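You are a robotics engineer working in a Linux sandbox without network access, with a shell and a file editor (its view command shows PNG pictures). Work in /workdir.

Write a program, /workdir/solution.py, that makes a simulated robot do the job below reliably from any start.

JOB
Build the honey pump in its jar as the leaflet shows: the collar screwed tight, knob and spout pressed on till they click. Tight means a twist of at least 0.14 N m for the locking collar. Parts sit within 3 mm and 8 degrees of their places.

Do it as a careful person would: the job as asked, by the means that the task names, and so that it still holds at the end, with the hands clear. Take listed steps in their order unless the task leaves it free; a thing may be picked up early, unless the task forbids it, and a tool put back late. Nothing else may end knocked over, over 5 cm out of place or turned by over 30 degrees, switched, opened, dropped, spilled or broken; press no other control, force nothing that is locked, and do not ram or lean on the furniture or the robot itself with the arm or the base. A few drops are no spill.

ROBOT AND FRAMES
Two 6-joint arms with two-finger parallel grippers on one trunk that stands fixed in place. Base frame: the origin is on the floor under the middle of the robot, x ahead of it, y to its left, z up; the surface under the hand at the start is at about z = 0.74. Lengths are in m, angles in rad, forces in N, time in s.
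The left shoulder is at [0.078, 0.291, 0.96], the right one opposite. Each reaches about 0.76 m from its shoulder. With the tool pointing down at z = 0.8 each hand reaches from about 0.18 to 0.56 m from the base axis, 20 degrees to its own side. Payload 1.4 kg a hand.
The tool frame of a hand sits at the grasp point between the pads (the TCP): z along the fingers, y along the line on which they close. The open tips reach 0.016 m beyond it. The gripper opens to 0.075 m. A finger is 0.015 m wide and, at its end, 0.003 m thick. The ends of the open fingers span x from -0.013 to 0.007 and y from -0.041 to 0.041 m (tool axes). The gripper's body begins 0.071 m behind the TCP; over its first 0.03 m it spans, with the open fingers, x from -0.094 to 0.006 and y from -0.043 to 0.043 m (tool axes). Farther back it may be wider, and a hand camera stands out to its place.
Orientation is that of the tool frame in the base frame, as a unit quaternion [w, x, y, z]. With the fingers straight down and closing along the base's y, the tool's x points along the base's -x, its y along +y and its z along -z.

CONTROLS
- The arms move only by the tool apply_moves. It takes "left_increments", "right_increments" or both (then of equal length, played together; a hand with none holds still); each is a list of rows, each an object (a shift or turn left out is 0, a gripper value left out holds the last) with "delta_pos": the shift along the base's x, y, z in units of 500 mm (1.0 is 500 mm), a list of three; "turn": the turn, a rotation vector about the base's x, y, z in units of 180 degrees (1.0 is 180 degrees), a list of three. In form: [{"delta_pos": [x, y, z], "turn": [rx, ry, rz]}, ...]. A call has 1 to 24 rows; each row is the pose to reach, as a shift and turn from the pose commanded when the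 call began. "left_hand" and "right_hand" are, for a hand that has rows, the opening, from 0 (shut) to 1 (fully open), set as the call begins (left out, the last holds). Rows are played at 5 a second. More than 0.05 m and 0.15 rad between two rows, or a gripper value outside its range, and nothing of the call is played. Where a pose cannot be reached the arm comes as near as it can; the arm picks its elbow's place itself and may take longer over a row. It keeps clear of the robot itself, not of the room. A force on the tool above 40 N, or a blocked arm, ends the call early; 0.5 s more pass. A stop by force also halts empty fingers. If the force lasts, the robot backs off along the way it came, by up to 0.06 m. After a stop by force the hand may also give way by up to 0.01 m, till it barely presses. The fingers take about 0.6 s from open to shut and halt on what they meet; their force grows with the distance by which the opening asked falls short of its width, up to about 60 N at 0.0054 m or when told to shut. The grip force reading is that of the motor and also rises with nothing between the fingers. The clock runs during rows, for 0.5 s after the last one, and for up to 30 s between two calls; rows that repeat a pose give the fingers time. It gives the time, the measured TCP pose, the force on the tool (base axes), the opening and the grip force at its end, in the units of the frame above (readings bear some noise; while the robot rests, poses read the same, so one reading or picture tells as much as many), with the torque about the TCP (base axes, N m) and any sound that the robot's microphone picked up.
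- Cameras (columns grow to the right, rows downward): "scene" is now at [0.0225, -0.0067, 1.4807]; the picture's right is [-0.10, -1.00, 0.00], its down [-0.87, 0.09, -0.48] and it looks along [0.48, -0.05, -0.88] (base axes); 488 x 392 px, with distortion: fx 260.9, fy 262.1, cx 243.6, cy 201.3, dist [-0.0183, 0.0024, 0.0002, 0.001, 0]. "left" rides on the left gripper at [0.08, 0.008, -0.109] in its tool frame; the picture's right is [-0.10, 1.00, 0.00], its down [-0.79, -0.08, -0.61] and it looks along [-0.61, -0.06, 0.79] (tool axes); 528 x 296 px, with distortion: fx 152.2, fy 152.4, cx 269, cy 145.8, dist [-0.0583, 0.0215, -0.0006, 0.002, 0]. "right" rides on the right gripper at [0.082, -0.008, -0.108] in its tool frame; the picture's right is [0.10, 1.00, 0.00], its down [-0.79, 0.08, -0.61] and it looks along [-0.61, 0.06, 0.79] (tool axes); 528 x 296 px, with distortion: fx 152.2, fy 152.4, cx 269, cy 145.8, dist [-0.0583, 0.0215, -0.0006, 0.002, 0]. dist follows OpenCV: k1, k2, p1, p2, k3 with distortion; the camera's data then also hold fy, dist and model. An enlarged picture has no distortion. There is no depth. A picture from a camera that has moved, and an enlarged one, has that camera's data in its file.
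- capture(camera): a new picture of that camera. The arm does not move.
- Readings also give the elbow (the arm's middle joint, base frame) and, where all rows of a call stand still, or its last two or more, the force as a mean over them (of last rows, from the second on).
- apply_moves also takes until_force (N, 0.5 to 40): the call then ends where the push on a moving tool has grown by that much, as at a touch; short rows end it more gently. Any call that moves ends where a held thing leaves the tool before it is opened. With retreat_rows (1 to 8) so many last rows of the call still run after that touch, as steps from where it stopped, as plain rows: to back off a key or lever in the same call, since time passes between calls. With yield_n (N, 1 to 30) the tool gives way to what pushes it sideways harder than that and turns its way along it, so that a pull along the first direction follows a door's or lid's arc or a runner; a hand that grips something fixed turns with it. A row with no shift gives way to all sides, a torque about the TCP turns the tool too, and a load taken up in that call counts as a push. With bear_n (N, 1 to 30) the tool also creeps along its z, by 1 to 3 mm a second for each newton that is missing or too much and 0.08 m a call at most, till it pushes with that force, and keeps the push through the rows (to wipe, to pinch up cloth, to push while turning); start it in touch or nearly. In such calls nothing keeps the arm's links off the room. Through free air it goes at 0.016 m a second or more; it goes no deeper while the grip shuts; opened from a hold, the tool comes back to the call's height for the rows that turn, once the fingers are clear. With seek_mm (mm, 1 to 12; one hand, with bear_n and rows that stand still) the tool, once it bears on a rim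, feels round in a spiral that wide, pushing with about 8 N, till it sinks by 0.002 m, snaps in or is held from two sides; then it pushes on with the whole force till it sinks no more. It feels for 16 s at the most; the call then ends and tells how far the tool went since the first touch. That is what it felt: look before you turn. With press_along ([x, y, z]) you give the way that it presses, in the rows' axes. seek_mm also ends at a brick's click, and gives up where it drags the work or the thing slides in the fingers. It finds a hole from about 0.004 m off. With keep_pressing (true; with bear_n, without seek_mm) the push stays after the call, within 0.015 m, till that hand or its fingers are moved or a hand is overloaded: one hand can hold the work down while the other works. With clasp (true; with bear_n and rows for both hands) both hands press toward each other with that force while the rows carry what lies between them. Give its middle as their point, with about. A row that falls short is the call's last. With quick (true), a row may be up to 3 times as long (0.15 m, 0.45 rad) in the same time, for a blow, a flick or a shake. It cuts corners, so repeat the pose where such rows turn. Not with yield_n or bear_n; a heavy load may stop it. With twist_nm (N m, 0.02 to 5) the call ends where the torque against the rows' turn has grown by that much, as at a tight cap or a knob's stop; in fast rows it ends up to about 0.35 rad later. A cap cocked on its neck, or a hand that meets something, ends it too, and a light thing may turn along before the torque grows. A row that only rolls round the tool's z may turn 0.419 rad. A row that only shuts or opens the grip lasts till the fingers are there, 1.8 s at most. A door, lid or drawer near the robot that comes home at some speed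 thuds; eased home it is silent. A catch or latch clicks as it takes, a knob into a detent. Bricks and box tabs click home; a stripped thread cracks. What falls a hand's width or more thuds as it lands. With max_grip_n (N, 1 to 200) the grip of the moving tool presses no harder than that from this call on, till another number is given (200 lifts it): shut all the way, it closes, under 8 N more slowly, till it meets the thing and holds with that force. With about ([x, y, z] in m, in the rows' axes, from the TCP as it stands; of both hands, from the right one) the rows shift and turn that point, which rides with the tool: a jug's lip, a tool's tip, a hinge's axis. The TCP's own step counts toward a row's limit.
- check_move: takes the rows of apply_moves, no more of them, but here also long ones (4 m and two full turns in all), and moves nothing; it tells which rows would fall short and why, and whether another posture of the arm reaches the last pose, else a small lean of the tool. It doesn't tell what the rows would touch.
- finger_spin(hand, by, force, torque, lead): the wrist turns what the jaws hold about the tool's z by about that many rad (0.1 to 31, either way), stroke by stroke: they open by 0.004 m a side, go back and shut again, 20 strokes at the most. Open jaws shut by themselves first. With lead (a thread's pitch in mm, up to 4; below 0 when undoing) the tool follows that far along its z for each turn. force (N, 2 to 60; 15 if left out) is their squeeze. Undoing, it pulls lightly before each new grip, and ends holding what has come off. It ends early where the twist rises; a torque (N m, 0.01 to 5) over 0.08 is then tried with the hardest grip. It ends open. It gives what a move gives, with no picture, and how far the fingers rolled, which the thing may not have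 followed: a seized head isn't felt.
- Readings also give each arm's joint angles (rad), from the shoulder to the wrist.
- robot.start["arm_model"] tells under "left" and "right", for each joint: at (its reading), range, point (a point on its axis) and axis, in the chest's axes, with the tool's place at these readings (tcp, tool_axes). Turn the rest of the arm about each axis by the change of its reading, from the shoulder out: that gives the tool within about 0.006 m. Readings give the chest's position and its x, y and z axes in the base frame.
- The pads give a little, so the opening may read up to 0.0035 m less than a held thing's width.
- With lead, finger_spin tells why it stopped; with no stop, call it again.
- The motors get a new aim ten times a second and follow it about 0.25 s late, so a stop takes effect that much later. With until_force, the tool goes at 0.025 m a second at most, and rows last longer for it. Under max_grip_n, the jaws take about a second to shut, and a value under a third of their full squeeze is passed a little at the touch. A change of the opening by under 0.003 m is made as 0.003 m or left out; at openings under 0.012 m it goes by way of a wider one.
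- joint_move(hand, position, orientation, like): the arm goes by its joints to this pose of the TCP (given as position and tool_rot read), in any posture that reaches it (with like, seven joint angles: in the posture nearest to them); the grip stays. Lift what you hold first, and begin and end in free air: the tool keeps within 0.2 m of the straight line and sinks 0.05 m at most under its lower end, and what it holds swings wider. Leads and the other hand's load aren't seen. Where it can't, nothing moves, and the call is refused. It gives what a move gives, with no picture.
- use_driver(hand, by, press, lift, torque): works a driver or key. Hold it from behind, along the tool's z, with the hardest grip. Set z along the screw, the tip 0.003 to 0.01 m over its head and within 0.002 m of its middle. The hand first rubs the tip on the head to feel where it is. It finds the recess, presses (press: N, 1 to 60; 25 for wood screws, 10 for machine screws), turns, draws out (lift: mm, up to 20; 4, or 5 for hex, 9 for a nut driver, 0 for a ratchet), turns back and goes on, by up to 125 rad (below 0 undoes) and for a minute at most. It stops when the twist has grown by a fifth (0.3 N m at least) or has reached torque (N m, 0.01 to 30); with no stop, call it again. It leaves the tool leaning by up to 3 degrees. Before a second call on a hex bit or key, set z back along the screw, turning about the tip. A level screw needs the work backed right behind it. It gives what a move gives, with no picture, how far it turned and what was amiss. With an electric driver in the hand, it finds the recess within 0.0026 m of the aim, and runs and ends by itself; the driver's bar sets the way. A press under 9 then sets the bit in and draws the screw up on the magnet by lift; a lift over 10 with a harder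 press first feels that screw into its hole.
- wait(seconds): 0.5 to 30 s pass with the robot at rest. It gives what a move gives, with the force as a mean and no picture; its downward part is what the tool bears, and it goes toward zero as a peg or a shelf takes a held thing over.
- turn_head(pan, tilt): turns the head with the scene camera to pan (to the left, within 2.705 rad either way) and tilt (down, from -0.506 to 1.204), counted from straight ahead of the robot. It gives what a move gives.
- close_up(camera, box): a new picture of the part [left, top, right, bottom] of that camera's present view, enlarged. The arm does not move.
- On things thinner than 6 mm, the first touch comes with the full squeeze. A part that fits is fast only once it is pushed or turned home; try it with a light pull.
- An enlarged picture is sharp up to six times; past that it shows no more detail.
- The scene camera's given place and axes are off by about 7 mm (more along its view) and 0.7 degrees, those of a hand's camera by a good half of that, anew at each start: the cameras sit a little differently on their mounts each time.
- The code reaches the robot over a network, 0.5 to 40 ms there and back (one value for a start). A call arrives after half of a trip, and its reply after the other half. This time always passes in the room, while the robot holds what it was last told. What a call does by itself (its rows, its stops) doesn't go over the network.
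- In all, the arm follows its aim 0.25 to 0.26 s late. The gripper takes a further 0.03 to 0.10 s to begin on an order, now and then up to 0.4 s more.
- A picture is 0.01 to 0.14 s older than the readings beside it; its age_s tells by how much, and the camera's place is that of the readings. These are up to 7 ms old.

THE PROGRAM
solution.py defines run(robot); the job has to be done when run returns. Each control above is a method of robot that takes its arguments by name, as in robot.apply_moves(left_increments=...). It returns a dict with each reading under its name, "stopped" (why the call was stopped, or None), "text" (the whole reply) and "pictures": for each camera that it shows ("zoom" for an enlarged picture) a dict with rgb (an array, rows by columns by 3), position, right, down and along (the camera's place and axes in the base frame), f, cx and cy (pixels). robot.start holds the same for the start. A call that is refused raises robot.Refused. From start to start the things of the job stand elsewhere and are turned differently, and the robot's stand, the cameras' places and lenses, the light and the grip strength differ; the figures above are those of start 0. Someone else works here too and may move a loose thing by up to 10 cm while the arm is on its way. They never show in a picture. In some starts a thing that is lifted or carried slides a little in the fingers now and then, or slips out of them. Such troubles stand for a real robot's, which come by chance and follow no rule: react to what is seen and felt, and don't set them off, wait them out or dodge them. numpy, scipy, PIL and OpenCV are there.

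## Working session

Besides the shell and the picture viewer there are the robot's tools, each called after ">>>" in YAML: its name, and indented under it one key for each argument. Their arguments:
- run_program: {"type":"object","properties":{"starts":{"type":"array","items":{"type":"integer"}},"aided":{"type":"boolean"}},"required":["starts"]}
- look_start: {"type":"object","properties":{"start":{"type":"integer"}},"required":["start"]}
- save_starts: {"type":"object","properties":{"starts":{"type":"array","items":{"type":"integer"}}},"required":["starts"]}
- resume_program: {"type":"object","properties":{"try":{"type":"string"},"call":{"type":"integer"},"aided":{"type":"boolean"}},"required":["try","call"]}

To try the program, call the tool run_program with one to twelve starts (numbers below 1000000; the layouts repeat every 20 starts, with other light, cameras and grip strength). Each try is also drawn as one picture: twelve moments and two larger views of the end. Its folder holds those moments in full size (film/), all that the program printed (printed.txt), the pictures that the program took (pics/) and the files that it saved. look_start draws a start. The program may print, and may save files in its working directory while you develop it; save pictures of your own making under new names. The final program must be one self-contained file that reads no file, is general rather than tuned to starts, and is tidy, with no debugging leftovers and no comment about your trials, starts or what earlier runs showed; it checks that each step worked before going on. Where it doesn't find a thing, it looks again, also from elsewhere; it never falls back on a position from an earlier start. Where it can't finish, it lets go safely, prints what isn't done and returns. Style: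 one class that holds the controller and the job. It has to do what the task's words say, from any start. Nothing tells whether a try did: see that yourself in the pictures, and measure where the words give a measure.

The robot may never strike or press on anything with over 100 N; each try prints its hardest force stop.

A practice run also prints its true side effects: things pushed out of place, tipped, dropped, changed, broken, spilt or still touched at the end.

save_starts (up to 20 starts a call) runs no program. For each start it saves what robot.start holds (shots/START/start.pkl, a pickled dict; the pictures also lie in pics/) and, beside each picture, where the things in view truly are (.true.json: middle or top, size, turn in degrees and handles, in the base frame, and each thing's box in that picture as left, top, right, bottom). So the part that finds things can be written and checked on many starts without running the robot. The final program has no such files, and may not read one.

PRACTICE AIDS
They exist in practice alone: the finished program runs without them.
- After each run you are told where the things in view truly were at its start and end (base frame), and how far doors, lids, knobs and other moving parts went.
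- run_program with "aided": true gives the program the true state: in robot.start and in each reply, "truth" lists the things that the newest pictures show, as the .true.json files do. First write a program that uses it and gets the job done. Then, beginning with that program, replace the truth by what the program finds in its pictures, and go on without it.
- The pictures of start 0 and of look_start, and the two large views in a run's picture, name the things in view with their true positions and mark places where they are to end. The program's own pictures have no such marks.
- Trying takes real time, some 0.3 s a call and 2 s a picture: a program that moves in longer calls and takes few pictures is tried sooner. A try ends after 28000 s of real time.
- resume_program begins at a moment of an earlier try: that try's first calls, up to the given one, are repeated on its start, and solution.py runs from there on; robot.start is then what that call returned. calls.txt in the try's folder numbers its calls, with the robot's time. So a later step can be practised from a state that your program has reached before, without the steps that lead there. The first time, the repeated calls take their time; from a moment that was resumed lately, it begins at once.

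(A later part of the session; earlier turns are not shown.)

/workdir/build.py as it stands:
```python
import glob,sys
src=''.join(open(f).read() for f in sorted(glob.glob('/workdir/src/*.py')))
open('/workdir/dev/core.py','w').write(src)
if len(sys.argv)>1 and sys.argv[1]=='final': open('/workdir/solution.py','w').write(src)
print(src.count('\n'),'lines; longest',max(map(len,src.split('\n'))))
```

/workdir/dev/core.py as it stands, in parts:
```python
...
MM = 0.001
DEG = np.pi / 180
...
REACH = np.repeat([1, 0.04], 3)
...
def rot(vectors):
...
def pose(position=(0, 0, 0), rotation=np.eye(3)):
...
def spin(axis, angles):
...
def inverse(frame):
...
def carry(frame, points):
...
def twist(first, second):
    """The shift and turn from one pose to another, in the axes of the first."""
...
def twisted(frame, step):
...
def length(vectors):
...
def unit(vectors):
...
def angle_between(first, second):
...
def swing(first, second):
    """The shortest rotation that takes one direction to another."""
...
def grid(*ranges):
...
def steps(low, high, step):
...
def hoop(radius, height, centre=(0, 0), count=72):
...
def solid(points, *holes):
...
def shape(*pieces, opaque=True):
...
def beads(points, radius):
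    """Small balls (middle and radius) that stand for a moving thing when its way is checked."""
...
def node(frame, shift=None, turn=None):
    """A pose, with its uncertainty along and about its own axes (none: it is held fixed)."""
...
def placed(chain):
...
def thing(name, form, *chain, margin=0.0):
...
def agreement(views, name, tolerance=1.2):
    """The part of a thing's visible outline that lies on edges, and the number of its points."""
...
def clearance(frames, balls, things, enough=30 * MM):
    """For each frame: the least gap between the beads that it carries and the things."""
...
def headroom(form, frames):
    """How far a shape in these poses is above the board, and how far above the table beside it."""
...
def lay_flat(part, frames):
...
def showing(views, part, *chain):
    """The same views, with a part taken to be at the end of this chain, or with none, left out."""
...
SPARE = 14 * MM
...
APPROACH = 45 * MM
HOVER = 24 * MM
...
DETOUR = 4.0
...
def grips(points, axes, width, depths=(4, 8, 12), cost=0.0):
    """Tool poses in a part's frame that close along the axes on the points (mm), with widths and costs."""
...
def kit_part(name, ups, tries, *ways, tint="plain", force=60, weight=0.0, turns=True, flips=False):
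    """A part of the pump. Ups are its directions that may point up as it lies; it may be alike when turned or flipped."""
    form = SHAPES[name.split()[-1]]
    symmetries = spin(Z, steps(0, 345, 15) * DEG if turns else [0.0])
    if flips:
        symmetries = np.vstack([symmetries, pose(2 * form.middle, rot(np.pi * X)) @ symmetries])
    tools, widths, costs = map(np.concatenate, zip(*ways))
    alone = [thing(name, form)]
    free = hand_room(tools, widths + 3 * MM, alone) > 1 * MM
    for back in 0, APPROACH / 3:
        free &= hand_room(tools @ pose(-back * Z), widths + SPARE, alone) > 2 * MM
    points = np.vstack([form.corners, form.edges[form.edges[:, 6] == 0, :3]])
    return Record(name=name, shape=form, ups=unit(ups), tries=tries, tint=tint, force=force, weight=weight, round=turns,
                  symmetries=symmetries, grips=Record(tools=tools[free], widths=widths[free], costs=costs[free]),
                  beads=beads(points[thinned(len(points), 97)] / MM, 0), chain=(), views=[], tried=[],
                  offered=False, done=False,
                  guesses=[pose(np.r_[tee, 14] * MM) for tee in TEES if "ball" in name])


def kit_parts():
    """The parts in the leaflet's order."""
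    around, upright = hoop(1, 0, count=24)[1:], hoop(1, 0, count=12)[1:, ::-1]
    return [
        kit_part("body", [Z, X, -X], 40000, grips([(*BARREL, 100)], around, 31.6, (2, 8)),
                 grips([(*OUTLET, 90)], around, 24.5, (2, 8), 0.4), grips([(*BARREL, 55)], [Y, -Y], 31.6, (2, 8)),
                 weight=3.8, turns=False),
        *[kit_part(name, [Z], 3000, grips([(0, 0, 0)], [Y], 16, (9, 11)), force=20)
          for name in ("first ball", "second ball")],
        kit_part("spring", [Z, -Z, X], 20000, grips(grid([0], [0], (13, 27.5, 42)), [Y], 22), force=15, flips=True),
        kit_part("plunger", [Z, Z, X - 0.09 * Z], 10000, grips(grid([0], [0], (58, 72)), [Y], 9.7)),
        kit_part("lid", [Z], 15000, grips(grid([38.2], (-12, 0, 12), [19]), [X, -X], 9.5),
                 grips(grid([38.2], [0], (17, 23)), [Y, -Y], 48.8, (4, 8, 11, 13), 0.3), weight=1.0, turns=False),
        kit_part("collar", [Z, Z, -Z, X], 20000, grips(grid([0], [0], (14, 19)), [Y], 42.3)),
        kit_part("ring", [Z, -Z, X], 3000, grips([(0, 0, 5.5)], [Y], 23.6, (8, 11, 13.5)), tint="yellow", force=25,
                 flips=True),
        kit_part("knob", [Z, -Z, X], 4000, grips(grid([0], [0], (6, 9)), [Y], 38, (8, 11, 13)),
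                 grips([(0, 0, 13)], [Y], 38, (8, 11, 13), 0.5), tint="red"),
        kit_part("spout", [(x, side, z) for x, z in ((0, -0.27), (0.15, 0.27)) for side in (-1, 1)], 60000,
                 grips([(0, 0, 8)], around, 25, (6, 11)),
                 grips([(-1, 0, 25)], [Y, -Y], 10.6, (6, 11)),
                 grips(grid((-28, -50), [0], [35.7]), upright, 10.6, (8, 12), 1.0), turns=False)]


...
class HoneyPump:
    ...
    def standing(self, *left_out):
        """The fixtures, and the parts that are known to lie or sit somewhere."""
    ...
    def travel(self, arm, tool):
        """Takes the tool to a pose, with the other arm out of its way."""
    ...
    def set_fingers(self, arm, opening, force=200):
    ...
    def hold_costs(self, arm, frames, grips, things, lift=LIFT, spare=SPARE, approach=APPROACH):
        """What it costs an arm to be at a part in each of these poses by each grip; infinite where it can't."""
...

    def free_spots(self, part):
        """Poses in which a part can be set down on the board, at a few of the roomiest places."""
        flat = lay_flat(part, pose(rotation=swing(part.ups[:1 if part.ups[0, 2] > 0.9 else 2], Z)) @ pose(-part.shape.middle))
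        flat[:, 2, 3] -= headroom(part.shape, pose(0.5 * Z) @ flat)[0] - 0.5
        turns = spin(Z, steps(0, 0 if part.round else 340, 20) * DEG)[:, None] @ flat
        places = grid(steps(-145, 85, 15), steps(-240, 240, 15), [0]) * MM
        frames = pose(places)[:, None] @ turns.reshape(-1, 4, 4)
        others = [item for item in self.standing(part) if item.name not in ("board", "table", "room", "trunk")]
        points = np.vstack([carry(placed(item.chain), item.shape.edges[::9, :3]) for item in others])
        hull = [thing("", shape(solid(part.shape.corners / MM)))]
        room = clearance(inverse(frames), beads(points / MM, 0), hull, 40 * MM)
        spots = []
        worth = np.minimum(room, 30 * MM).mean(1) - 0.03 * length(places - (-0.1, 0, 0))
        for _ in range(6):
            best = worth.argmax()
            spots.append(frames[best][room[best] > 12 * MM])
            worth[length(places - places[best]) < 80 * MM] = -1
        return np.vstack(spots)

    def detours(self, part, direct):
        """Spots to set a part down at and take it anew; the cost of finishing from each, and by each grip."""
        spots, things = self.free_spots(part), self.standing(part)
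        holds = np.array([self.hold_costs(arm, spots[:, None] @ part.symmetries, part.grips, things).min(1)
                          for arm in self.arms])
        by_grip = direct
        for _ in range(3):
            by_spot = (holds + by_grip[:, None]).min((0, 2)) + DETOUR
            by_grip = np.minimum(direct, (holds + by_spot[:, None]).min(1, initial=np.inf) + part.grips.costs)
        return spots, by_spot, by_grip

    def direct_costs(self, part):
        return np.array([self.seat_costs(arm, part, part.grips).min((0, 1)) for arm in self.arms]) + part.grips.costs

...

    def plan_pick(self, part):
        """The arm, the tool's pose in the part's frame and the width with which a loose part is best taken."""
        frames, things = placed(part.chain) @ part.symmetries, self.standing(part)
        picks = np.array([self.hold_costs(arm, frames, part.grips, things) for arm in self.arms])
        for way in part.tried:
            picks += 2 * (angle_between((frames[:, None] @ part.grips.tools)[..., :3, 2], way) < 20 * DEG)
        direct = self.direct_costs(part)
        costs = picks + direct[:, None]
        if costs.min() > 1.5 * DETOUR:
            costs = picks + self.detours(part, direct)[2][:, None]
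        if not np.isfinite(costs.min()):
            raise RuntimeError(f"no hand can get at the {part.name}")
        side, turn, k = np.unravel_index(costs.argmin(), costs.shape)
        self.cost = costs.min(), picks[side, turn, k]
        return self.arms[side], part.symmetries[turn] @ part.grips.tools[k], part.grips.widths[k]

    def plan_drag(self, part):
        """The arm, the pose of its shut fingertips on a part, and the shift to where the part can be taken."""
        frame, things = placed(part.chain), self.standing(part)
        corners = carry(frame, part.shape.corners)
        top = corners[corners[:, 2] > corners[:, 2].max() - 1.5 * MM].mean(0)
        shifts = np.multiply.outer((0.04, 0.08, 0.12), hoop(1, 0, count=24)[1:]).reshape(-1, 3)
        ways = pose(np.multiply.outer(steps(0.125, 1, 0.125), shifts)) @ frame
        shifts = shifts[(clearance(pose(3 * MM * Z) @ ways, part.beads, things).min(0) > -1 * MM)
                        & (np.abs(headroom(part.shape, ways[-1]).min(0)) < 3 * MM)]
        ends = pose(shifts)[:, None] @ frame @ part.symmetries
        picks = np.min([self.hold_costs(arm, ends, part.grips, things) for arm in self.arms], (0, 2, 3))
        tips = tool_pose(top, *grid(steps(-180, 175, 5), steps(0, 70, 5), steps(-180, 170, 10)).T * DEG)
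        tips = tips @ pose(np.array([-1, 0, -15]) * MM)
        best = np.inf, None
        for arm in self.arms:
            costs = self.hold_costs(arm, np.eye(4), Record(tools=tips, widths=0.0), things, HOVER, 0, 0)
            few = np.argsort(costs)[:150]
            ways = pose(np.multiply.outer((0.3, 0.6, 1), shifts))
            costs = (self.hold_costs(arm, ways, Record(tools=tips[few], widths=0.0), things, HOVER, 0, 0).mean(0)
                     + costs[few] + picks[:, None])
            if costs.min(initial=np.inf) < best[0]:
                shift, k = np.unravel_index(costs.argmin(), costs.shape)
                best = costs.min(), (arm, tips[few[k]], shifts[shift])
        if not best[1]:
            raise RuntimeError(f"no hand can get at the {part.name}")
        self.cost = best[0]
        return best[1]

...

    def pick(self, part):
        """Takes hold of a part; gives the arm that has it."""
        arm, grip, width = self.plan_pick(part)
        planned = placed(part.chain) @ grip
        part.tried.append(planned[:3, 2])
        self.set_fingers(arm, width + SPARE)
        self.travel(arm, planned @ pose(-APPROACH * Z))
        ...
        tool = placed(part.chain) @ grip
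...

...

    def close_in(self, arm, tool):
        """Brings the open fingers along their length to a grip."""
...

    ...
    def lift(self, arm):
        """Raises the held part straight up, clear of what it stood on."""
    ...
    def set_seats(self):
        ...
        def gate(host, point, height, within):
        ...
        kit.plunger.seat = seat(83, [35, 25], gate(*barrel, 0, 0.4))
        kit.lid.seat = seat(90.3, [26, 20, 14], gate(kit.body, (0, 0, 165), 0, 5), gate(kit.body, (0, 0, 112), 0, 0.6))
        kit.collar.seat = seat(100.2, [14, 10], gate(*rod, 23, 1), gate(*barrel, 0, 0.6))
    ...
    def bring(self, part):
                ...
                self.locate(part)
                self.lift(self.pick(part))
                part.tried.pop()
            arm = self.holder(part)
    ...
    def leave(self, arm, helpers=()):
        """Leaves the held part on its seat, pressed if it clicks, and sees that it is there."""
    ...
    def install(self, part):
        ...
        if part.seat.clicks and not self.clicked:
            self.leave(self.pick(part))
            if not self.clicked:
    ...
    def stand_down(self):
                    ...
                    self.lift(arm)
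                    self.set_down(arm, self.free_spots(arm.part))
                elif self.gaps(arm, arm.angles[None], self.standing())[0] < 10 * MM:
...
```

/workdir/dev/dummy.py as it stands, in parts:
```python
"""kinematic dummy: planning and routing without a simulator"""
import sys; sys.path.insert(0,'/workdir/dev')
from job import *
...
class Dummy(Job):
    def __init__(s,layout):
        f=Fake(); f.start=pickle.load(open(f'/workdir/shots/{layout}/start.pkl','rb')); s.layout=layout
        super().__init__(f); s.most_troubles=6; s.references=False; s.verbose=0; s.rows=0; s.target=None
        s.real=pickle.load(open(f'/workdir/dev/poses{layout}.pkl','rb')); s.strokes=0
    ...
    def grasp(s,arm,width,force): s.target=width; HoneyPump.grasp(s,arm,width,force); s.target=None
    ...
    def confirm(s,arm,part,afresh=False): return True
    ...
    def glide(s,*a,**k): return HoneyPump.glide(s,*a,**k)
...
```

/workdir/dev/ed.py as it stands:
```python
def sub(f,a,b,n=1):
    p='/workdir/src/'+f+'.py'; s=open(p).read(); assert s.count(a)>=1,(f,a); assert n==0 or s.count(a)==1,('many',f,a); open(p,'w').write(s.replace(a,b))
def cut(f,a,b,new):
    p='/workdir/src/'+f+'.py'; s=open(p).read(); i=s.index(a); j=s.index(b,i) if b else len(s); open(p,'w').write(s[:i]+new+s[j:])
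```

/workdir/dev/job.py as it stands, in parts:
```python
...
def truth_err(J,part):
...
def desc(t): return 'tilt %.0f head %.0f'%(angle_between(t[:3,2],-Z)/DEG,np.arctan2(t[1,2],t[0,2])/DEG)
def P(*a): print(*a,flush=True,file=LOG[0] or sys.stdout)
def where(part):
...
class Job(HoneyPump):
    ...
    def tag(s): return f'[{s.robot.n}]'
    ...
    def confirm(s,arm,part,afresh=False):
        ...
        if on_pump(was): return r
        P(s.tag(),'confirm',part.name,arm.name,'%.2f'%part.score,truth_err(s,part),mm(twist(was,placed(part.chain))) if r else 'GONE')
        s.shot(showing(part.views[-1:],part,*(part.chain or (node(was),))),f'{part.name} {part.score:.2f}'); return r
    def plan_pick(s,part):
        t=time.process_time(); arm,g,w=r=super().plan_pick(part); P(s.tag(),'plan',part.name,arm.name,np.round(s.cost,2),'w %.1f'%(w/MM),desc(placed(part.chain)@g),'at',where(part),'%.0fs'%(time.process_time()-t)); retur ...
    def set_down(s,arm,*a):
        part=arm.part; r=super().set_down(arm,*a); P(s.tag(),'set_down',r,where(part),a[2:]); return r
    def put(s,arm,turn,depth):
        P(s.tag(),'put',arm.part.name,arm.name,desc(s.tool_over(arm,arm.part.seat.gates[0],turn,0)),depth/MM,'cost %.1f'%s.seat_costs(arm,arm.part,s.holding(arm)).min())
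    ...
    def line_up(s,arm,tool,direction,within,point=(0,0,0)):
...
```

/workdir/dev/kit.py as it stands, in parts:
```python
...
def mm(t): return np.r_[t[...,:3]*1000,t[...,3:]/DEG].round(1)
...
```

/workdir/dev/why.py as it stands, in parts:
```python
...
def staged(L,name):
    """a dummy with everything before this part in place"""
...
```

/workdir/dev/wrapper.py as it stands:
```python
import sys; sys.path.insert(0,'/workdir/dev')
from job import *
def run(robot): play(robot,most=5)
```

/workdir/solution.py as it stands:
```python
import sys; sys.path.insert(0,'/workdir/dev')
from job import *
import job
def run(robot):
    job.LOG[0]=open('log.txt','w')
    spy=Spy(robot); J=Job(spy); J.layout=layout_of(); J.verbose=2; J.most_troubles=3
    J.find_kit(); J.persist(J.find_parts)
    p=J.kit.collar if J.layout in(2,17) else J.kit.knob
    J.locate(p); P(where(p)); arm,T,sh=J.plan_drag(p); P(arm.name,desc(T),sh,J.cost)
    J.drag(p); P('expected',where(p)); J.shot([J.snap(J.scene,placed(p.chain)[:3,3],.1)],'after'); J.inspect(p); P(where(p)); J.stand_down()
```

```bash
cd /workdir; for s in 22 17 7 9; do echo == $s; ./lg 049_start$s 0 99 150; done; python3 - <<'E'
import cv2,numpy as np,glob
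ims=[cv2.imread(sorted(glob.glob(f'/workdir/runs/049_start{s}/s/*.jpg'))[k]) for s,k in ((22,-1),(17,-2),(17,-1),(9,-4),(9,-3),(9,-2))]
ims=[cv2.resize(i,(528,296)) for i in ims]
cv2.imwrite('/tmp/a.png',np.vstack([np.hstack(ims[:3]),np.hstack(ims[3:])]))
E
```

```text
== 22
[27] survey body 0.90 0.9/0 | firs 0.49 | seco 0.40 | spri 0.44 4.8/-0 | plun 0.53 1.7/0 | lid 0.92 0.8/0 | coll 0.52 1.3/0 | ring 0.95 1.3/0 | knob 1
[27] DONE find_parts t=27
[30] confirm collar right 0.39 1.0/0 [0.3 0.3 0. -0. 0. -100.8]
[141. -22. -14.] [-0. -0. 1.]
== 17
[29] survey body 0.50 0.7/0 | firs 0.39 | seco 0.32 | spri 0.53 0.7/0 | plun 0.52 1.2/0 | lid 1.04 1.4/0 | coll 0.43 1.2/0 | ring 1.71 0.9/0 | knob 1.
[29] DONE find_parts t=32
[32] confirm collar right 0.42 1.2/0 [-0. -0.1 -0. -0. 0. -0.]
[101.1 -58.6 0.] [0. -0. 1.]
right tilt 65 head 45 [-0.04 -0.0693 0.] 7.902564780238778
[36] confirm collar right 0.04 GONE
== 7
[29] survey body 0.45 1.2/0 | firs 0.40 | seco 0.20 | spri 0.50 0.8/0 | plun 0.70 0.5/0 | lid 0.78 1.4/0 | coll 0.59 1.9/1 | ring 1.07 1.8/7 | knob 0.
[29] DONE find_parts t=32
[32] confirm knob right 0.53 0.7/0 [0.2 0. -0. 0. 0. 133.9]
[109.1 -38.5 0.] [0. 0. 1.]
right tilt 30 head 55 [-0.0311 -0.1159 0.] 2.0741963197704636
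[36] confirm knob right 0.14 0.6/0 [0.2 -0.1 -0. 0. -0. 0.]
[40] line_up 4 [-0.9 -3.1 17.4] -> [0.5 1. 1.4]
[41] glide 3.0 [-0. 1. 6.5] F [-1.6, -1.4, 7.0] [-0.02, 0.07, -0.02]
[43] glide 3.0 [5. 9.4 8.5] F [1.5, 2.2, 4.8] [0.06, 0.01, -0.04]
[44] glide 0.0 [-0.9 2.6 1.5] F [0.0, 0.9, -1.2] [0.05, -0.04, 0.02]
expected [78.1 -154.2 0.] [0. 0. 1.]
[48] confirm knob right 0.63 110.4/0 [9.1 -4.8 0. 0. 0. 168.6]
[78.2 -144. 0.] [-0. 0. 1.]
== 9
[29] survey body 0.45 1.1/0 | firs 0.22 | seco 0.16 | spri 0.38 0.5/0 | plun 0.91 0.9/0 | lid 1.17 1.4/0 | coll 0.85 1.0/0 | ring 1.57 0.7/0 | knob 0.
[29] DONE find_parts t=32
[32] confirm knob right 0.35 0.9/0 [0.2 -0.4 0. -0. -0. -115.7]
[130.4 -48.6 -14.] [-0. -0. 1.]
right tilt 45 head 40 [0.02 -0.0346 0.] 2.960789883216486
[36] confirm knob right 0.26 0.6/0 [-0.4 0.1 -0. 0. -0. -0.]
[41] line_up 5 [0.3 3.9 21.5] -> [0.9 -0.5 2.2]
[42] glide 3.0 [7.6 -0.5 9.4] F [-0.6, 0.8, 6.2] [0.01, -0.03, -0.01]
[43] glide 3.0 [-16. 14.7 -11.6] F [-3.1, 2.3, 3.5] [0.05, -0.05, 0.01]
[44] glide 0.0 [-5.9 -1.7 -5.5] F [0.5, 0.1, -1.6] [0.02, -0.01, 0.03]
expected [150.3 -82.8 -14.] [-0. 0. 1.]
[48] confirm knob right 0.02 9.9/177 [-46.3 -8.1 17.3 -138.3 112.7 4.5]
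[129.7 -40.6 3.3] [0.04 0.04 -1.]
```

View /tmp/a.png

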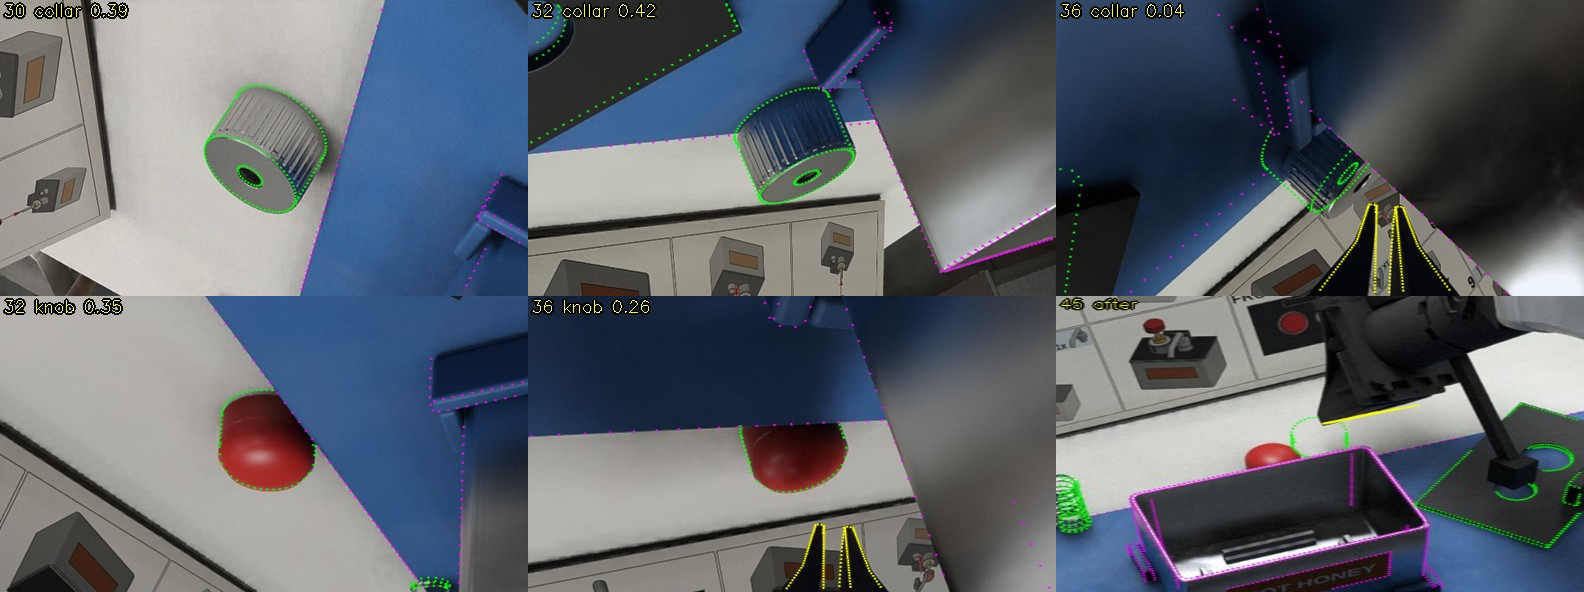

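```bash
cd /workdir; cp dev/wrapper.py solution.py
cat > /tmp/e.py <<'E'
import sys; sys.path.insert(0,'/workdir/dev')
from ed import sub,cut
cut('j_plan','    def free_spots(','    def direct_costs','''    def free_spots(self, part, ups):
        """Poses in which a part can be set down on the board with one of these sides up, at the roomiest places."""
        flat = lay_flat(part, pose(rotation=swing(ups, Z)) @ pose(-part.shape.middle))
        flat[:, 2, 3] -= headroom(part.shape, pose(0.5 * Z) @ flat)[0] - 0.5
        turns = [spin(Z, steps(0, 0 if part.round and frame[2, 2] > 0.9 else 340, 20) * DEG) @ frame for frame in flat]
        places = grid(steps(-145, 85, 15), steps(-240, 240, 15), [0]) * MM
        frames = pose(places)[:, None] @ np.vstack(turns)
        others = [item for item in self.standing(part) if item.name not in ("board", "table", "room", "trunk")]
        points = np.vstack([carry(placed(item.chain), item.shape.edges[::9, :3]) for item in others])
        hull = [thing("", shape(solid(part.shape.corners / MM)))]
        room = np.array([clearance(inverse(row), beads(points / MM, 0), hull, 40 * MM) for row in frames])
        room[~(headroom(part.shape, frames @ pose(0.3 * part.shape.middle) @ np.diag([0.7] * 3 + [1]))[1] > 0.5)] = 0
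        spots = []
        worth = np.minimum(room, 30 * MM).mean(1) - 0.03 * length(places - (-0.1, 0, 0))
        for _ in range(6):
            best = worth.argmax()
            spots.append(frames[best][room[best] > 12 * MM])
            worth[length(places - places[best]) < 80 * MM] = -1
        return np.vstack(spots)

    def detours(self, part, direct):
        """Spots to set a part down at and take it anew; the cost of finishing from each, and by each grip."""
        spots, things = self.free_spots(part, part.rests), self.standing(part)
        holds = np.array([[self.hold_costs(arm, spot @ part.symmetries, part.grips, things).min(0) for spot in spots]
                          for arm in self.arms])
        by_grip, rolling = direct, spots[:, 2, 2] < 0.9
        for _ in range(3):
            by_spot = (holds + by_grip[:, None]).min((0, 2)) + DETOUR * (1 + rolling * part.round)
            by_grip = np.minimum(direct, (holds + by_spot[:, None]).min(1, initial=np.inf) + part.grips.costs)
        return spots, by_spot, by_grip

''')
sub('j_plan','''        room[~(headroom(part.shape, frames @ pose(0.3 * part.shape.middle) @ np.diag([0.7] * 3 + [1]))[1] > 0.5)] = 0
''','')
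sub('j_plan','''        room = np.array([clearance(inverse(row), beads(points / MM, 0), hull, 40 * MM) for row in frames])
''','''        room = clearance(inverse(frames), beads(points / MM, 0), hull, 40 * MM)
''')
sub('j_plan','''        holds = np.array([[self.hold_costs(arm, spot @ part.symmetries, part.grips, things).min(0) for spot in spots]
                          for arm in self.arms])
''','''        holds = np.array([self.hold_costs(arm, spots[:, None] @ part.symmetries, part.grips, things).min(1)
                          for arm in self.arms])
''')
cut('j_plan','    def plan_pick(','    def plan_drag','''    def plan_pick(self, part):
        """The best way to take a loose part. Where there's no good one, the fingers may be askew: it turns to them."""
        frames, things = placed(part.chain) @ part.symmetries, self.standing(part)
        picks = []
        for skew in SKEWS:
            askew = Record(tools=part.grips.tools @ skew, widths=part.grips.widths)
            costs = np.array([self.hold_costs(arm, frames, askew, things) for arm in self.arms]) + 3 * bool(picks)
            for way in part.tried:
                costs += 3 * (angle_between((frames[:, None] @ askew.tools)[..., :3, 2], way) < 20 * DEG)
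            picks.append(costs)
            if picks[0].min() < 3:
                break
        direct = self.direct_costs(part)
        costs = picks + direct[:, None]
        if costs.min() > 1.5 * DETOUR:
            costs = picks + self.detours(part, direct)[2][:, None]
        slant, side, turn, k = np.unravel_index(costs.argmin(), costs.shape)
        return Record(arm=self.arms[side], grip=part.symmetries[turn] @ part.grips.tools[k], skew=SKEWS[slant],
                      width=part.grips.widths[k], cost=costs.min(), risk=picks[slant][side, turn, k])

''')
sub('j_plan','''        tips = tips @ pose(np.array([-1, 0, -15]) * MM)
''','''        tips = tips @ pose(np.array([-1, 0, -16]) * MM)
        tips[:, 2, 3] += np.abs(tips[:, 2, :2]) @ (4 * MM, 4 * MM)
''')
sub('j_plan','''        if not best[1]:
            raise RuntimeError(f"no hand can get at the {part.name}")
        self.cost = best[0]
''','')
sub('j_plan','''where the part can be taken."""''','''where it can be taken; or None."""''')
cut('k_handle','    def pick(','    def close_in','''    def pick(self, part, plan):
        """Takes hold of a part; gives the arm that has it."""
        if not np.isfinite(plan.cost):
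            raise RuntimeError(f"no hand can get at the {part.name}")
        arm, grip = plan.arm, plan.grip @ plan.skew
        planned = placed(part.chain) @ grip
        part.tried.append(planned[:3, 2])
        self.set_fingers(arm, plan.width + SPARE)
        self.travel(arm, planned @ pose(-APPROACH * Z))
        if not self.confirm(arm, part) or length(twist(planned, placed(part.chain) @ grip) * REACH) > 8 * MM:
            raise RuntimeError(f"the {part.name} was not where it had been")
        tool = placed(part.chain) @ grip
        self.close_in(arm, tool)
        self.grasp(arm, plan.width, part.force)
        slip = twist(tool, arm.tool.pose) * (1, 0, 1, 0, 1, 0)
        held = node(inverse(twisted(plan.grip, slip)), 2 * MM, 3 * DEG)
        arm.part, part.width, part.chain, part.views, part.guesses = part, arm.width, (arm.tool, held), [], []
        return arm

    def drag(self, part):
        """Draws a part to a better place with the shut fingertips on top of it; tells whether there was a way."""
        plan = self.plan_drag(part)
        if plan:
            arm, tool, shift = plan
            self.set_fingers(arm, 0)
            self.travel(arm, pose(HOVER * Z) @ tool)
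            self.line_up(arm, pose(4 * MM * Z) @ tool, -Z, 1.5 * MM, 15 * MM * Z)
            self.glide(arm, pose(-2 * MM * Z) @ tool, 0.1)
            arm.push = 2.0
            self.glide(arm, pose(shift - 2 * MM * Z) @ tool, 0.15)
            arm.push = 0.0
            self.glide(arm, pose(shift + HOVER * Z) @ tool)
            part.chain, part.views, part.tried = (node(pose(shift) @ placed(part.chain), 3 * MM, 5 * DEG),), [], []
        return bool(plan)

''')
sub('l_job','''                self.lift(self.pick(part))
''','''                plan = self.plan_pick(part)
                if plan.risk + plan.cost > 30 and self.drag(part):
                    continue
                self.lift(self.pick(part, plan))
''')
sub('l_job','self.leave(self.pick(part))','self.leave(self.pick(part, self.plan_pick(part)))')
sub('l_job','self.set_down(arm, self.free_spots(arm.part))','self.set_down(arm, self.free_spots(arm.part, arm.part.rests))')
sub('f_grips','''GAZES =''','''SKEWS = pose(8 * MM * Z) @ pose(rotation=rot(np.vstack([0 * Z, hoop(16 * DEG, 0, count=8)[1:, (0, 2, 1)]])))
SKEWS = SKEWS @ inverse(SKEWS[0])
GAZES =''')
sub('f_grips','''    return Record(name=name, shape=form, ups=unit(ups), tries''','''    rests = np.unique([up for up in unit(ups) if up[2] > -0.9], axis=0)
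    return Record(name=name, shape=form, ups=unit(ups), rests=rests, tries''')
sub('f_grips','(13, 27.5, 42)','(7, 14, 27.5)')
sub('l_job','gate(kit.body, (0, 0, 165), 0, 5), gate','gate(kit.body, (0, 7, 165), 0, 3), gate')
s=open('/workdir/dev/job.py').read()
a=s.index("    def plan_pick"); b=s.index("    def set_down")
s=s[:a]+'''    def plan_pick(s,part):
        t=time.process_time(); r=super().plan_pick(part); P(s.tag(),'plan',part.name,r.arm.name,np.round([r.cost,r.risk],2),'w %.1f'%(r.width/MM),desc(placed(part.chain)@r.grip@r.skew),'SKEW'*bool(r.skew[2,2]<.999),'at',where(part),'%.0fs'%(time.process_time()-t)); return r
    def plan_drag(s,part):
        t=time.process_time(); r=super().plan_drag(part); P(s.tag(),'plan_drag',r and (r[0].name,desc(r[1]),(r[2]/MM).round()),'%.0fs'%(time.process_time()-t)); return r
'''+s[b:]
s=s.replace("'%.2f'%part.score,truth_err(s,part),mm(twist(was","'%.2f'%part.score,'agree %.2f'%agreement(showing(part.views[-1:],part,*(part.chain or (node(was),))),part.name)[0],truth_err(s,part),mm(twist(was")
open('/workdir/dev/job.py','w').write(s)
s=open('/workdir/dev/dummy.py').read()
s=s.replace("s.most_troubles=6","s.most_troubles=1").replace("'agree","'agree")
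open('/workdir/dev/dummy.py','w').write(s)
E
python3 /tmp/e.py; python3 build.py; cat > dev/dsum <<'E'
#!/bin/bash
for L in "$@"; do echo "== $L $(tail -1 /tmp/dummy$L.txt | cut -c1-50)"; grep -h "plan\|set_down\|TROUBLE\|route\|LEEWAY\|press\|peer \[\]\|Error" /tmp/dummy$L.txt | sed 's/  */ /g; s/\[ /[/g; s/(np.float64(inf),)//' | awk '!(/TROUBLE/ && seen++>0)' | grep -v "plan.*\[[0-3]\.[0-9]* *[0-9.]* *\]" | cut -c1-125; done
E
chmod +x dev/dsum; export OMP_NUM_THREADS=1 OPENBLAS_NUM_THREADS=1; (timeout 570 python3 dev/dummy.py 2 4 7 8 9 10 & timeout 570 python3 dev/dummy.py 11 13 14 16 17 3; wait) | grep real; dev/dsum 2 3 4 7 8 9 10 11 13 14 16 17
```

```text
1989 lines; longest 133
11 real 17 sim 510
13 real 117 sim 627
2 real 181 sim 629
4 real 49 sim 583
14 real 166 sim 596
7 real 100 sim 526
8 real 113 sim 557
9 real 98 sim 570
== 2 [309] DONE install_spout t=621
[61] plan spring left [4.22 1.46] w 22.0 tilt 38 head -3 at [116. 195. -3.] [1. -0.02 0. ] 1s
[95] plan lid right [11.46 1.19] w 9.5 tilt 45 head -26 at [73.9 -213.3 0. ] [0. 0. 63.8] 1s
[107] set_down True [-145. -120. -1.] [0. -0. 80.] 
[108] plan lid left [5.37 2.34] w 9.5 tilt 82 head -10 at [-145. -120. -1.] [0. -0. 80.] 0s
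 route 150 True 2.9s
[129] plan collar left [inf inf] w 42.3 tilt 180 head 155 at [140.8 -21.5 -14. ] [-0. 0. 1.] 20s
[129] plan_drag ('right', 'tilt 45 head 40', array([-0., -120., 0.])) 1s
 route 150 True 1.4s
[229] plan ring right [12.24 1.14] w 23.6 tilt 8 head -0 at [-40.8 -232.1 11. ] [0. 0. -1.] 20s
[241] set_down True [-145. -90. 10.] [0. 0. -1.] 
[242] plan ring left [8.13 5.24] w 23.6 tilt 45 head 30 at [-145. -90. 10.] [0. 0. -1.] 21s
[262] plan knob left [4.62 1.7 ] w 38.0 tilt 27 head -64 at [-172.6 17.1 -3.6] [-0.62 -0.07 0.78] 1s
 press lever 111 most push 32 [-0.44 0.76 1.05 0.69 -0.21 0.28]
[279] plan spout left [14.09 1.03] w 25.0 tilt 37 head 18 at [-96.6 -47.6 15.6] [-89.3 65. -49.8] 23s
[292] set_down True [-173.6 -66. 14.6] [-23.3 -132. 101.1] 
[294] plan spout right [7.63 0.96] w 25.0 tilt 53 head 70 at [-173.6 -66. 14.6] [-23.3 -132. 101.1] 24s
 press lever 166 most push 21 [0.24 1.09 0.98 0.76 0.89 1.95]
== 3 [134] FAILED install_collar t=278
[119] TROUBLE install_collar RuntimeError('no hand can get at the collar') plan_pick < pick < bring < install
== 4 [292] DONE install_spout t=574
[9] plan body left [16. 1.7] w 24.5 tilt 47 head 23 at [136.9 224.5 5.2] [-105.5 -36.1 -105.5] 8s
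[22] set_down True [-197.6 -85.8 18.2] [116.4 -20.5 116.4] 
[25] plan body right [8.49 1.02] w 31.6 tilt 14 head 160 at [-197.6 -85.8 18.2] [116.4 -20.5 116.4] 7s
[39] set_down True [-145. -105. -1.] [-0. -0. -120.] 
[242] plan ring right [4.18 1.5 ] w 23.6 tilt 15 head 27 at [-191.3 -23.7 -3. ] [0. -0. -1.] 1s
 press lever 54 most push 33 [0.38 0.66 1.15 0.94 0.06 -0.14]
[276] plan spout right [5.67 1.11] w 25.0 tilt 45 head -59 at [-39.2 -202.5 15.6] [-102.2 -28.2 21.6] 0s
 press lever 167 most push 17 [-0.08 0.98 1.28 1.01 1.05 1.42]
== 7 [268] DONE install_spout t=517
[9] plan body left [7.07 0.66] w 31.6 tilt 60 head 34 at [85. 269.3 -0. ] [0. -0. -161.3] 6s
 route 150 True 0.6s
[22] set_down True [65. 195. -1.] [0. -0. 100.] 
[237] plan knob right [6.6 4.83] w 38.0 tilt 24 head 58 at [106.6 -38.1 3.1] [0.16 0.01 0.99] 38s
 press lever 71 most push 33 [0.54 0.64 1.22 0.88 0.36 -0.7 ]
[253] plan spout right [7.35 1.21] w 25.0 tilt 14 head 118 at [-199. -23.3 -0.4] [-44.5 72.7 -78.8] 29s
 press lever 149 most push 28 [0.22 0.6 1.79 0.26 1.13 -1.04]
== 8 [272] DONE install_spout t=548
[120] plan collar right [12.22 1.06] w 42.3 tilt 15 head -177 at [-191.2 -168.3 7.1] [-0.99 0.1 -0. ] 17s
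[132] set_down True [-138.5 -86.3 20.2] [-0.5 0.87 0. ] 
[241] plan knob right [5.06 1.41] w 38.0 tilt 39 head 69 at [115.8 -10. -1.2] [0.59 -0.01 0.81] 0s
 press lever 126 most push 28 [0.12 0.52 1.58 0.83 1.04 -1.33]
[257] plan spout right [6.12 1.66] w 25.0 tilt 30 head 61 at [-165.4 -217.1 12.3] [-32.3 -100. 96.7] 25s
 press lever 168 most push 17 [-0.09 0.81 1.61 0.86 1.05 1.4 ]
== 9 [283] DONE install_spout t=561
[100] plan lid right [9.89 0.8 ] w 9.5 tilt 30 head -53 at [49.1 -195.3 0. ] [-0. -0. -142.8] 1s
[112] set_down True [65. -210. -1.] [0. -0. -60.] 
[238] plan knob right [10.36 8.2 ] w 38.0 tilt 29 head 37 SKEW at [129.9 -47.7 -13.4] [0.1 -0.13 0.99] 29s
 route 150 True 0.5s
 press lever 66 most push 33 [0.37 0.58 1.29 0.92 -0.4 0.82]
[254] plan spout right [12.11 1.24] w 25.0 tilt 17 head -31 at [-179. -226.4 4.3] [-57.7 -106.8 81.8] 23s
[266] set_down True [-161.2 20.8 11.1] [-2.6 -100.9 129.5] 
[267] plan spout right [5.6 1.04] w 25.0 tilt 31 head 90 at [-161.2 20.8 11.1] [-2.6 -100.9 129.5] 0s
 press lever 151 most push 21 [-0.14 0.93 1.21 1.15 0.78 1.37]
== 10 [95] DONE install_spring t=196
[9] plan body left [7.06 0.71] w 31.6 tilt 61 head 15 at [8.5 234. 0. ] [-0. -0. -164.6] 9s
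 route 150 True 0.7s
[22] set_down True [-115. 60. -1.] [0. -0. 100.] 
== 11 [253] DONE install_spout t=502
[205] plan ring right [5.32 2.36] w 23.6 tilt 7 head -177 at [-189.8 -67.1 -3. ] [0. -0. -1.] 1s
[221] plan knob right [4.58 2.38] w 38.0 tilt 22 head 96 at [-180.2 1.2 -3.6] [-0.43 0.07 0.9 ] 1s
 press lever 86 most push 33 [0.28 0.41 1.58 0.76 0.55 -0.92]
[238] plan spout right [5.5 1.06] w 25.0 tilt 45 head 26 at [-78.6 59.7 15.6] [-63.6 -101. 77.3] 0s
 press lever 168 most push 17 [-0.09 0.81 1.61 0.86 1.05 1.4 ]
== 13 [323] DONE install_spout t=618
[9] plan body left [21.65 0.87] w 24.5 tilt 47 head 3 at [136.4 271.4 5.2] [-106.5 -34.9 -106.5] 7s
[21] set_down True [24. 195. 18.2] [127.3 0. 127.3] 
[22] plan body right [14.71 0.9 ] w 31.6 tilt 39 head -0 at [24. 195. 18.2] [127.3 0. 127.3] 7s
[37] set_down True [-154.7 -175.1 18.2] [-76.6 -64.3 -76.6] 
[38] plan body right [8.13 0.86] w 24.5 tilt 27 head -68 at [-154.7 -175.1 18.2] [-76.6 -64.3 -76.6] 7s
[50] set_down True [-115. -45. -1.] [-0. -0. -100.] 
[139] plan lid right [9.04 0.84] w 9.5 tilt 23 head -1 at [69.7 -189.1 0. ] [-0. -0. -90.8] 1s
[152] set_down True [-130. -90. -1.] [0. -0. -20.] 
[261] plan ring right [5.1 2.52] w 23.6 tilt 13 head -162 at [-32.2 -283.5 2.2] [0.02 0.82 -0.58] 1s
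 press lever 54 most push 33 [0.29 0.58 1.27 0.89 -0.01 0.03]
[294] plan spout right [11.81 0.77] w 25.0 tilt 15 head -62 at [-180.2 17.1 5.9] [-79.5 -91. 62.3] 26s
[306] set_down True [-161.2 20.8 11.1] [-2.6 -100.9 129.5] 
[307] plan spout right [5.62 1.04] w 25.0 tilt 31 head 90 at [-161.2 20.8 11.1] [-2.6 -100.9 129.5] 0s
 press lever 151 most push 21 [-0.14 0.93 1.21 1.15 0.78 1.37]
== 14 [300] DONE install_spout t=588
[94] plan lid right [9.64 0.8 ] w 9.5 tilt 38 head -14 at [76.5 -175.3 0. ] [-0. -0. -103.8] 2s
[107] set_down True [-130. -0. -1.] [-0. -0. -100.] 
[222] plan ring left [11.56 1.02] w 23.6 tilt 8 head 2 at [-185.7 89.8 -14. ] [-0. 0. 1.] 20s
[234] set_down True [-145. 75. -1.] [-0. -0. 1.] 
[235] plan ring left [7.54 4.86] w 23.6 tilt 45 head 45 at [-145. 75. -1.] [-0. -0. 1.] 19s
[253] plan knob right [15.65 1.12] w 38.0 tilt 53 head -14 at [-127.3 -318.7 8.9] [0. -0. -1.] 29s
[266] set_down True [-123.8 -82.6 17.9] [0.77 -0.64 0. ] 
[267] plan knob right [5.06 1.29] w 38.0 tilt 27 head 108 at [-123.8 -82.6 17.9] [0.77 -0.64 0. ] 1s
 press lever 206 most push 16 [0.61 0.72 1.52 -0.28 0.16 -0.07]
[285] plan spout right [7.27 1.03] w 25.0 tilt 4 head -94 at [-190.5 -161.8 -1.3] [-59.2 44.6 -71.8] 23s
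 press lever 162 most push 30 [0.36 1.04 1.02 0.37 1.05 -0.79]
== 16 [78] TROUBLE install_spring RuntimeError('no hand 
[9] plan body left [7.06 0.6 ] w 31.6 tilt 45 head -43 at [98.2 265.9 0. ] [-0. -0. -102.6] 6s
[21] set_down True [20. 240. -1.] [0. -0. -40.] 
[74] plan spring left [inf inf] w 22.0 tilt 90 head 11 at [125.8 103.3 -3.2] [0.98 0.19 0. ] 66s
[74] plan_drag None 3s
[74] TROUBLE install_spring RuntimeError('no hand can get at the spring') pick < bring < install
[76] plan spring left [inf inf] w 22.0 tilt 90 head 11 at [125.8 103.3 -3.2] [0.98 0.19 0. ] 62s
[76] plan_drag None 3s
[78] plan spring left [inf inf] w 22.0 tilt 90 head 11 at [125.8 103.3 -3.2] [0.98 0.19 0. ] 66s
[78] plan_drag None 3s
== 17 [118] FAILED install_lid t=276
[103] TROUBLE install_lid RuntimeError('no hand can get at the lid') plan_pick < pick < bring < install
```

```bash
cd /workdir; cat > /tmp/t.py <<'E'
import sys; sys.path.insert(0,'/workdir/dev')
from why import *
import cProfile,pstats
J,p=staged(14,'knob'); print([(q.name,len(q.grips.tools)) for q in J.parts])
cProfile.run('J.plan_pick(p)','/tmp/p'); pstats.Stats('/tmp/p').sort_stats('tottime').print_stats(6)
E
export OMP_NUM_THREADS=1 OPENBLAS_NUM_THREADS=1; time timeout 570 python3 /tmp/t.py | cut -c1-200
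```

```text
[('body', 1547), ('first ball', 96), ('second ball', 96), ('spring', 432), ('plunger', 161), ('lid', 647), ('collar', 288), ('ring', 144), ('knob', 432), ('spout', 2682)]
[0] plan knob right [15.65  1.12] w 38.0 tilt 53 head -14  at [-127.3 -318.7    8.9] [ 0. -0. -1.] 31s
Wed Dec 30 03:00:36 2026    /tmp/p

         293226 function calls (293218 primitive calls) in 31.407 seconds

   Ordered by: internal time
   List reduced from 253 to 6 due to restriction <6>

   ncalls  tottime  percall  cumtime  percall filename:lineno(function)
    27708   12.342    0.000   12.342    0.000 {method 'reduce' of 'numpy.ufunc' objects}
       97   11.575    0.119   29.163    0.301 /workdir/dev/core.py:517(clearance)
     2633    2.177    0.001    2.180    0.001 /workdir/dev/core.py:51(carry)
        6    0.681    0.113   31.084    5.181 /workdir/dev/core.py:1473(hold_costs)


real	0m33.898s
user	0m30.345s
sys	0m3.408s
```

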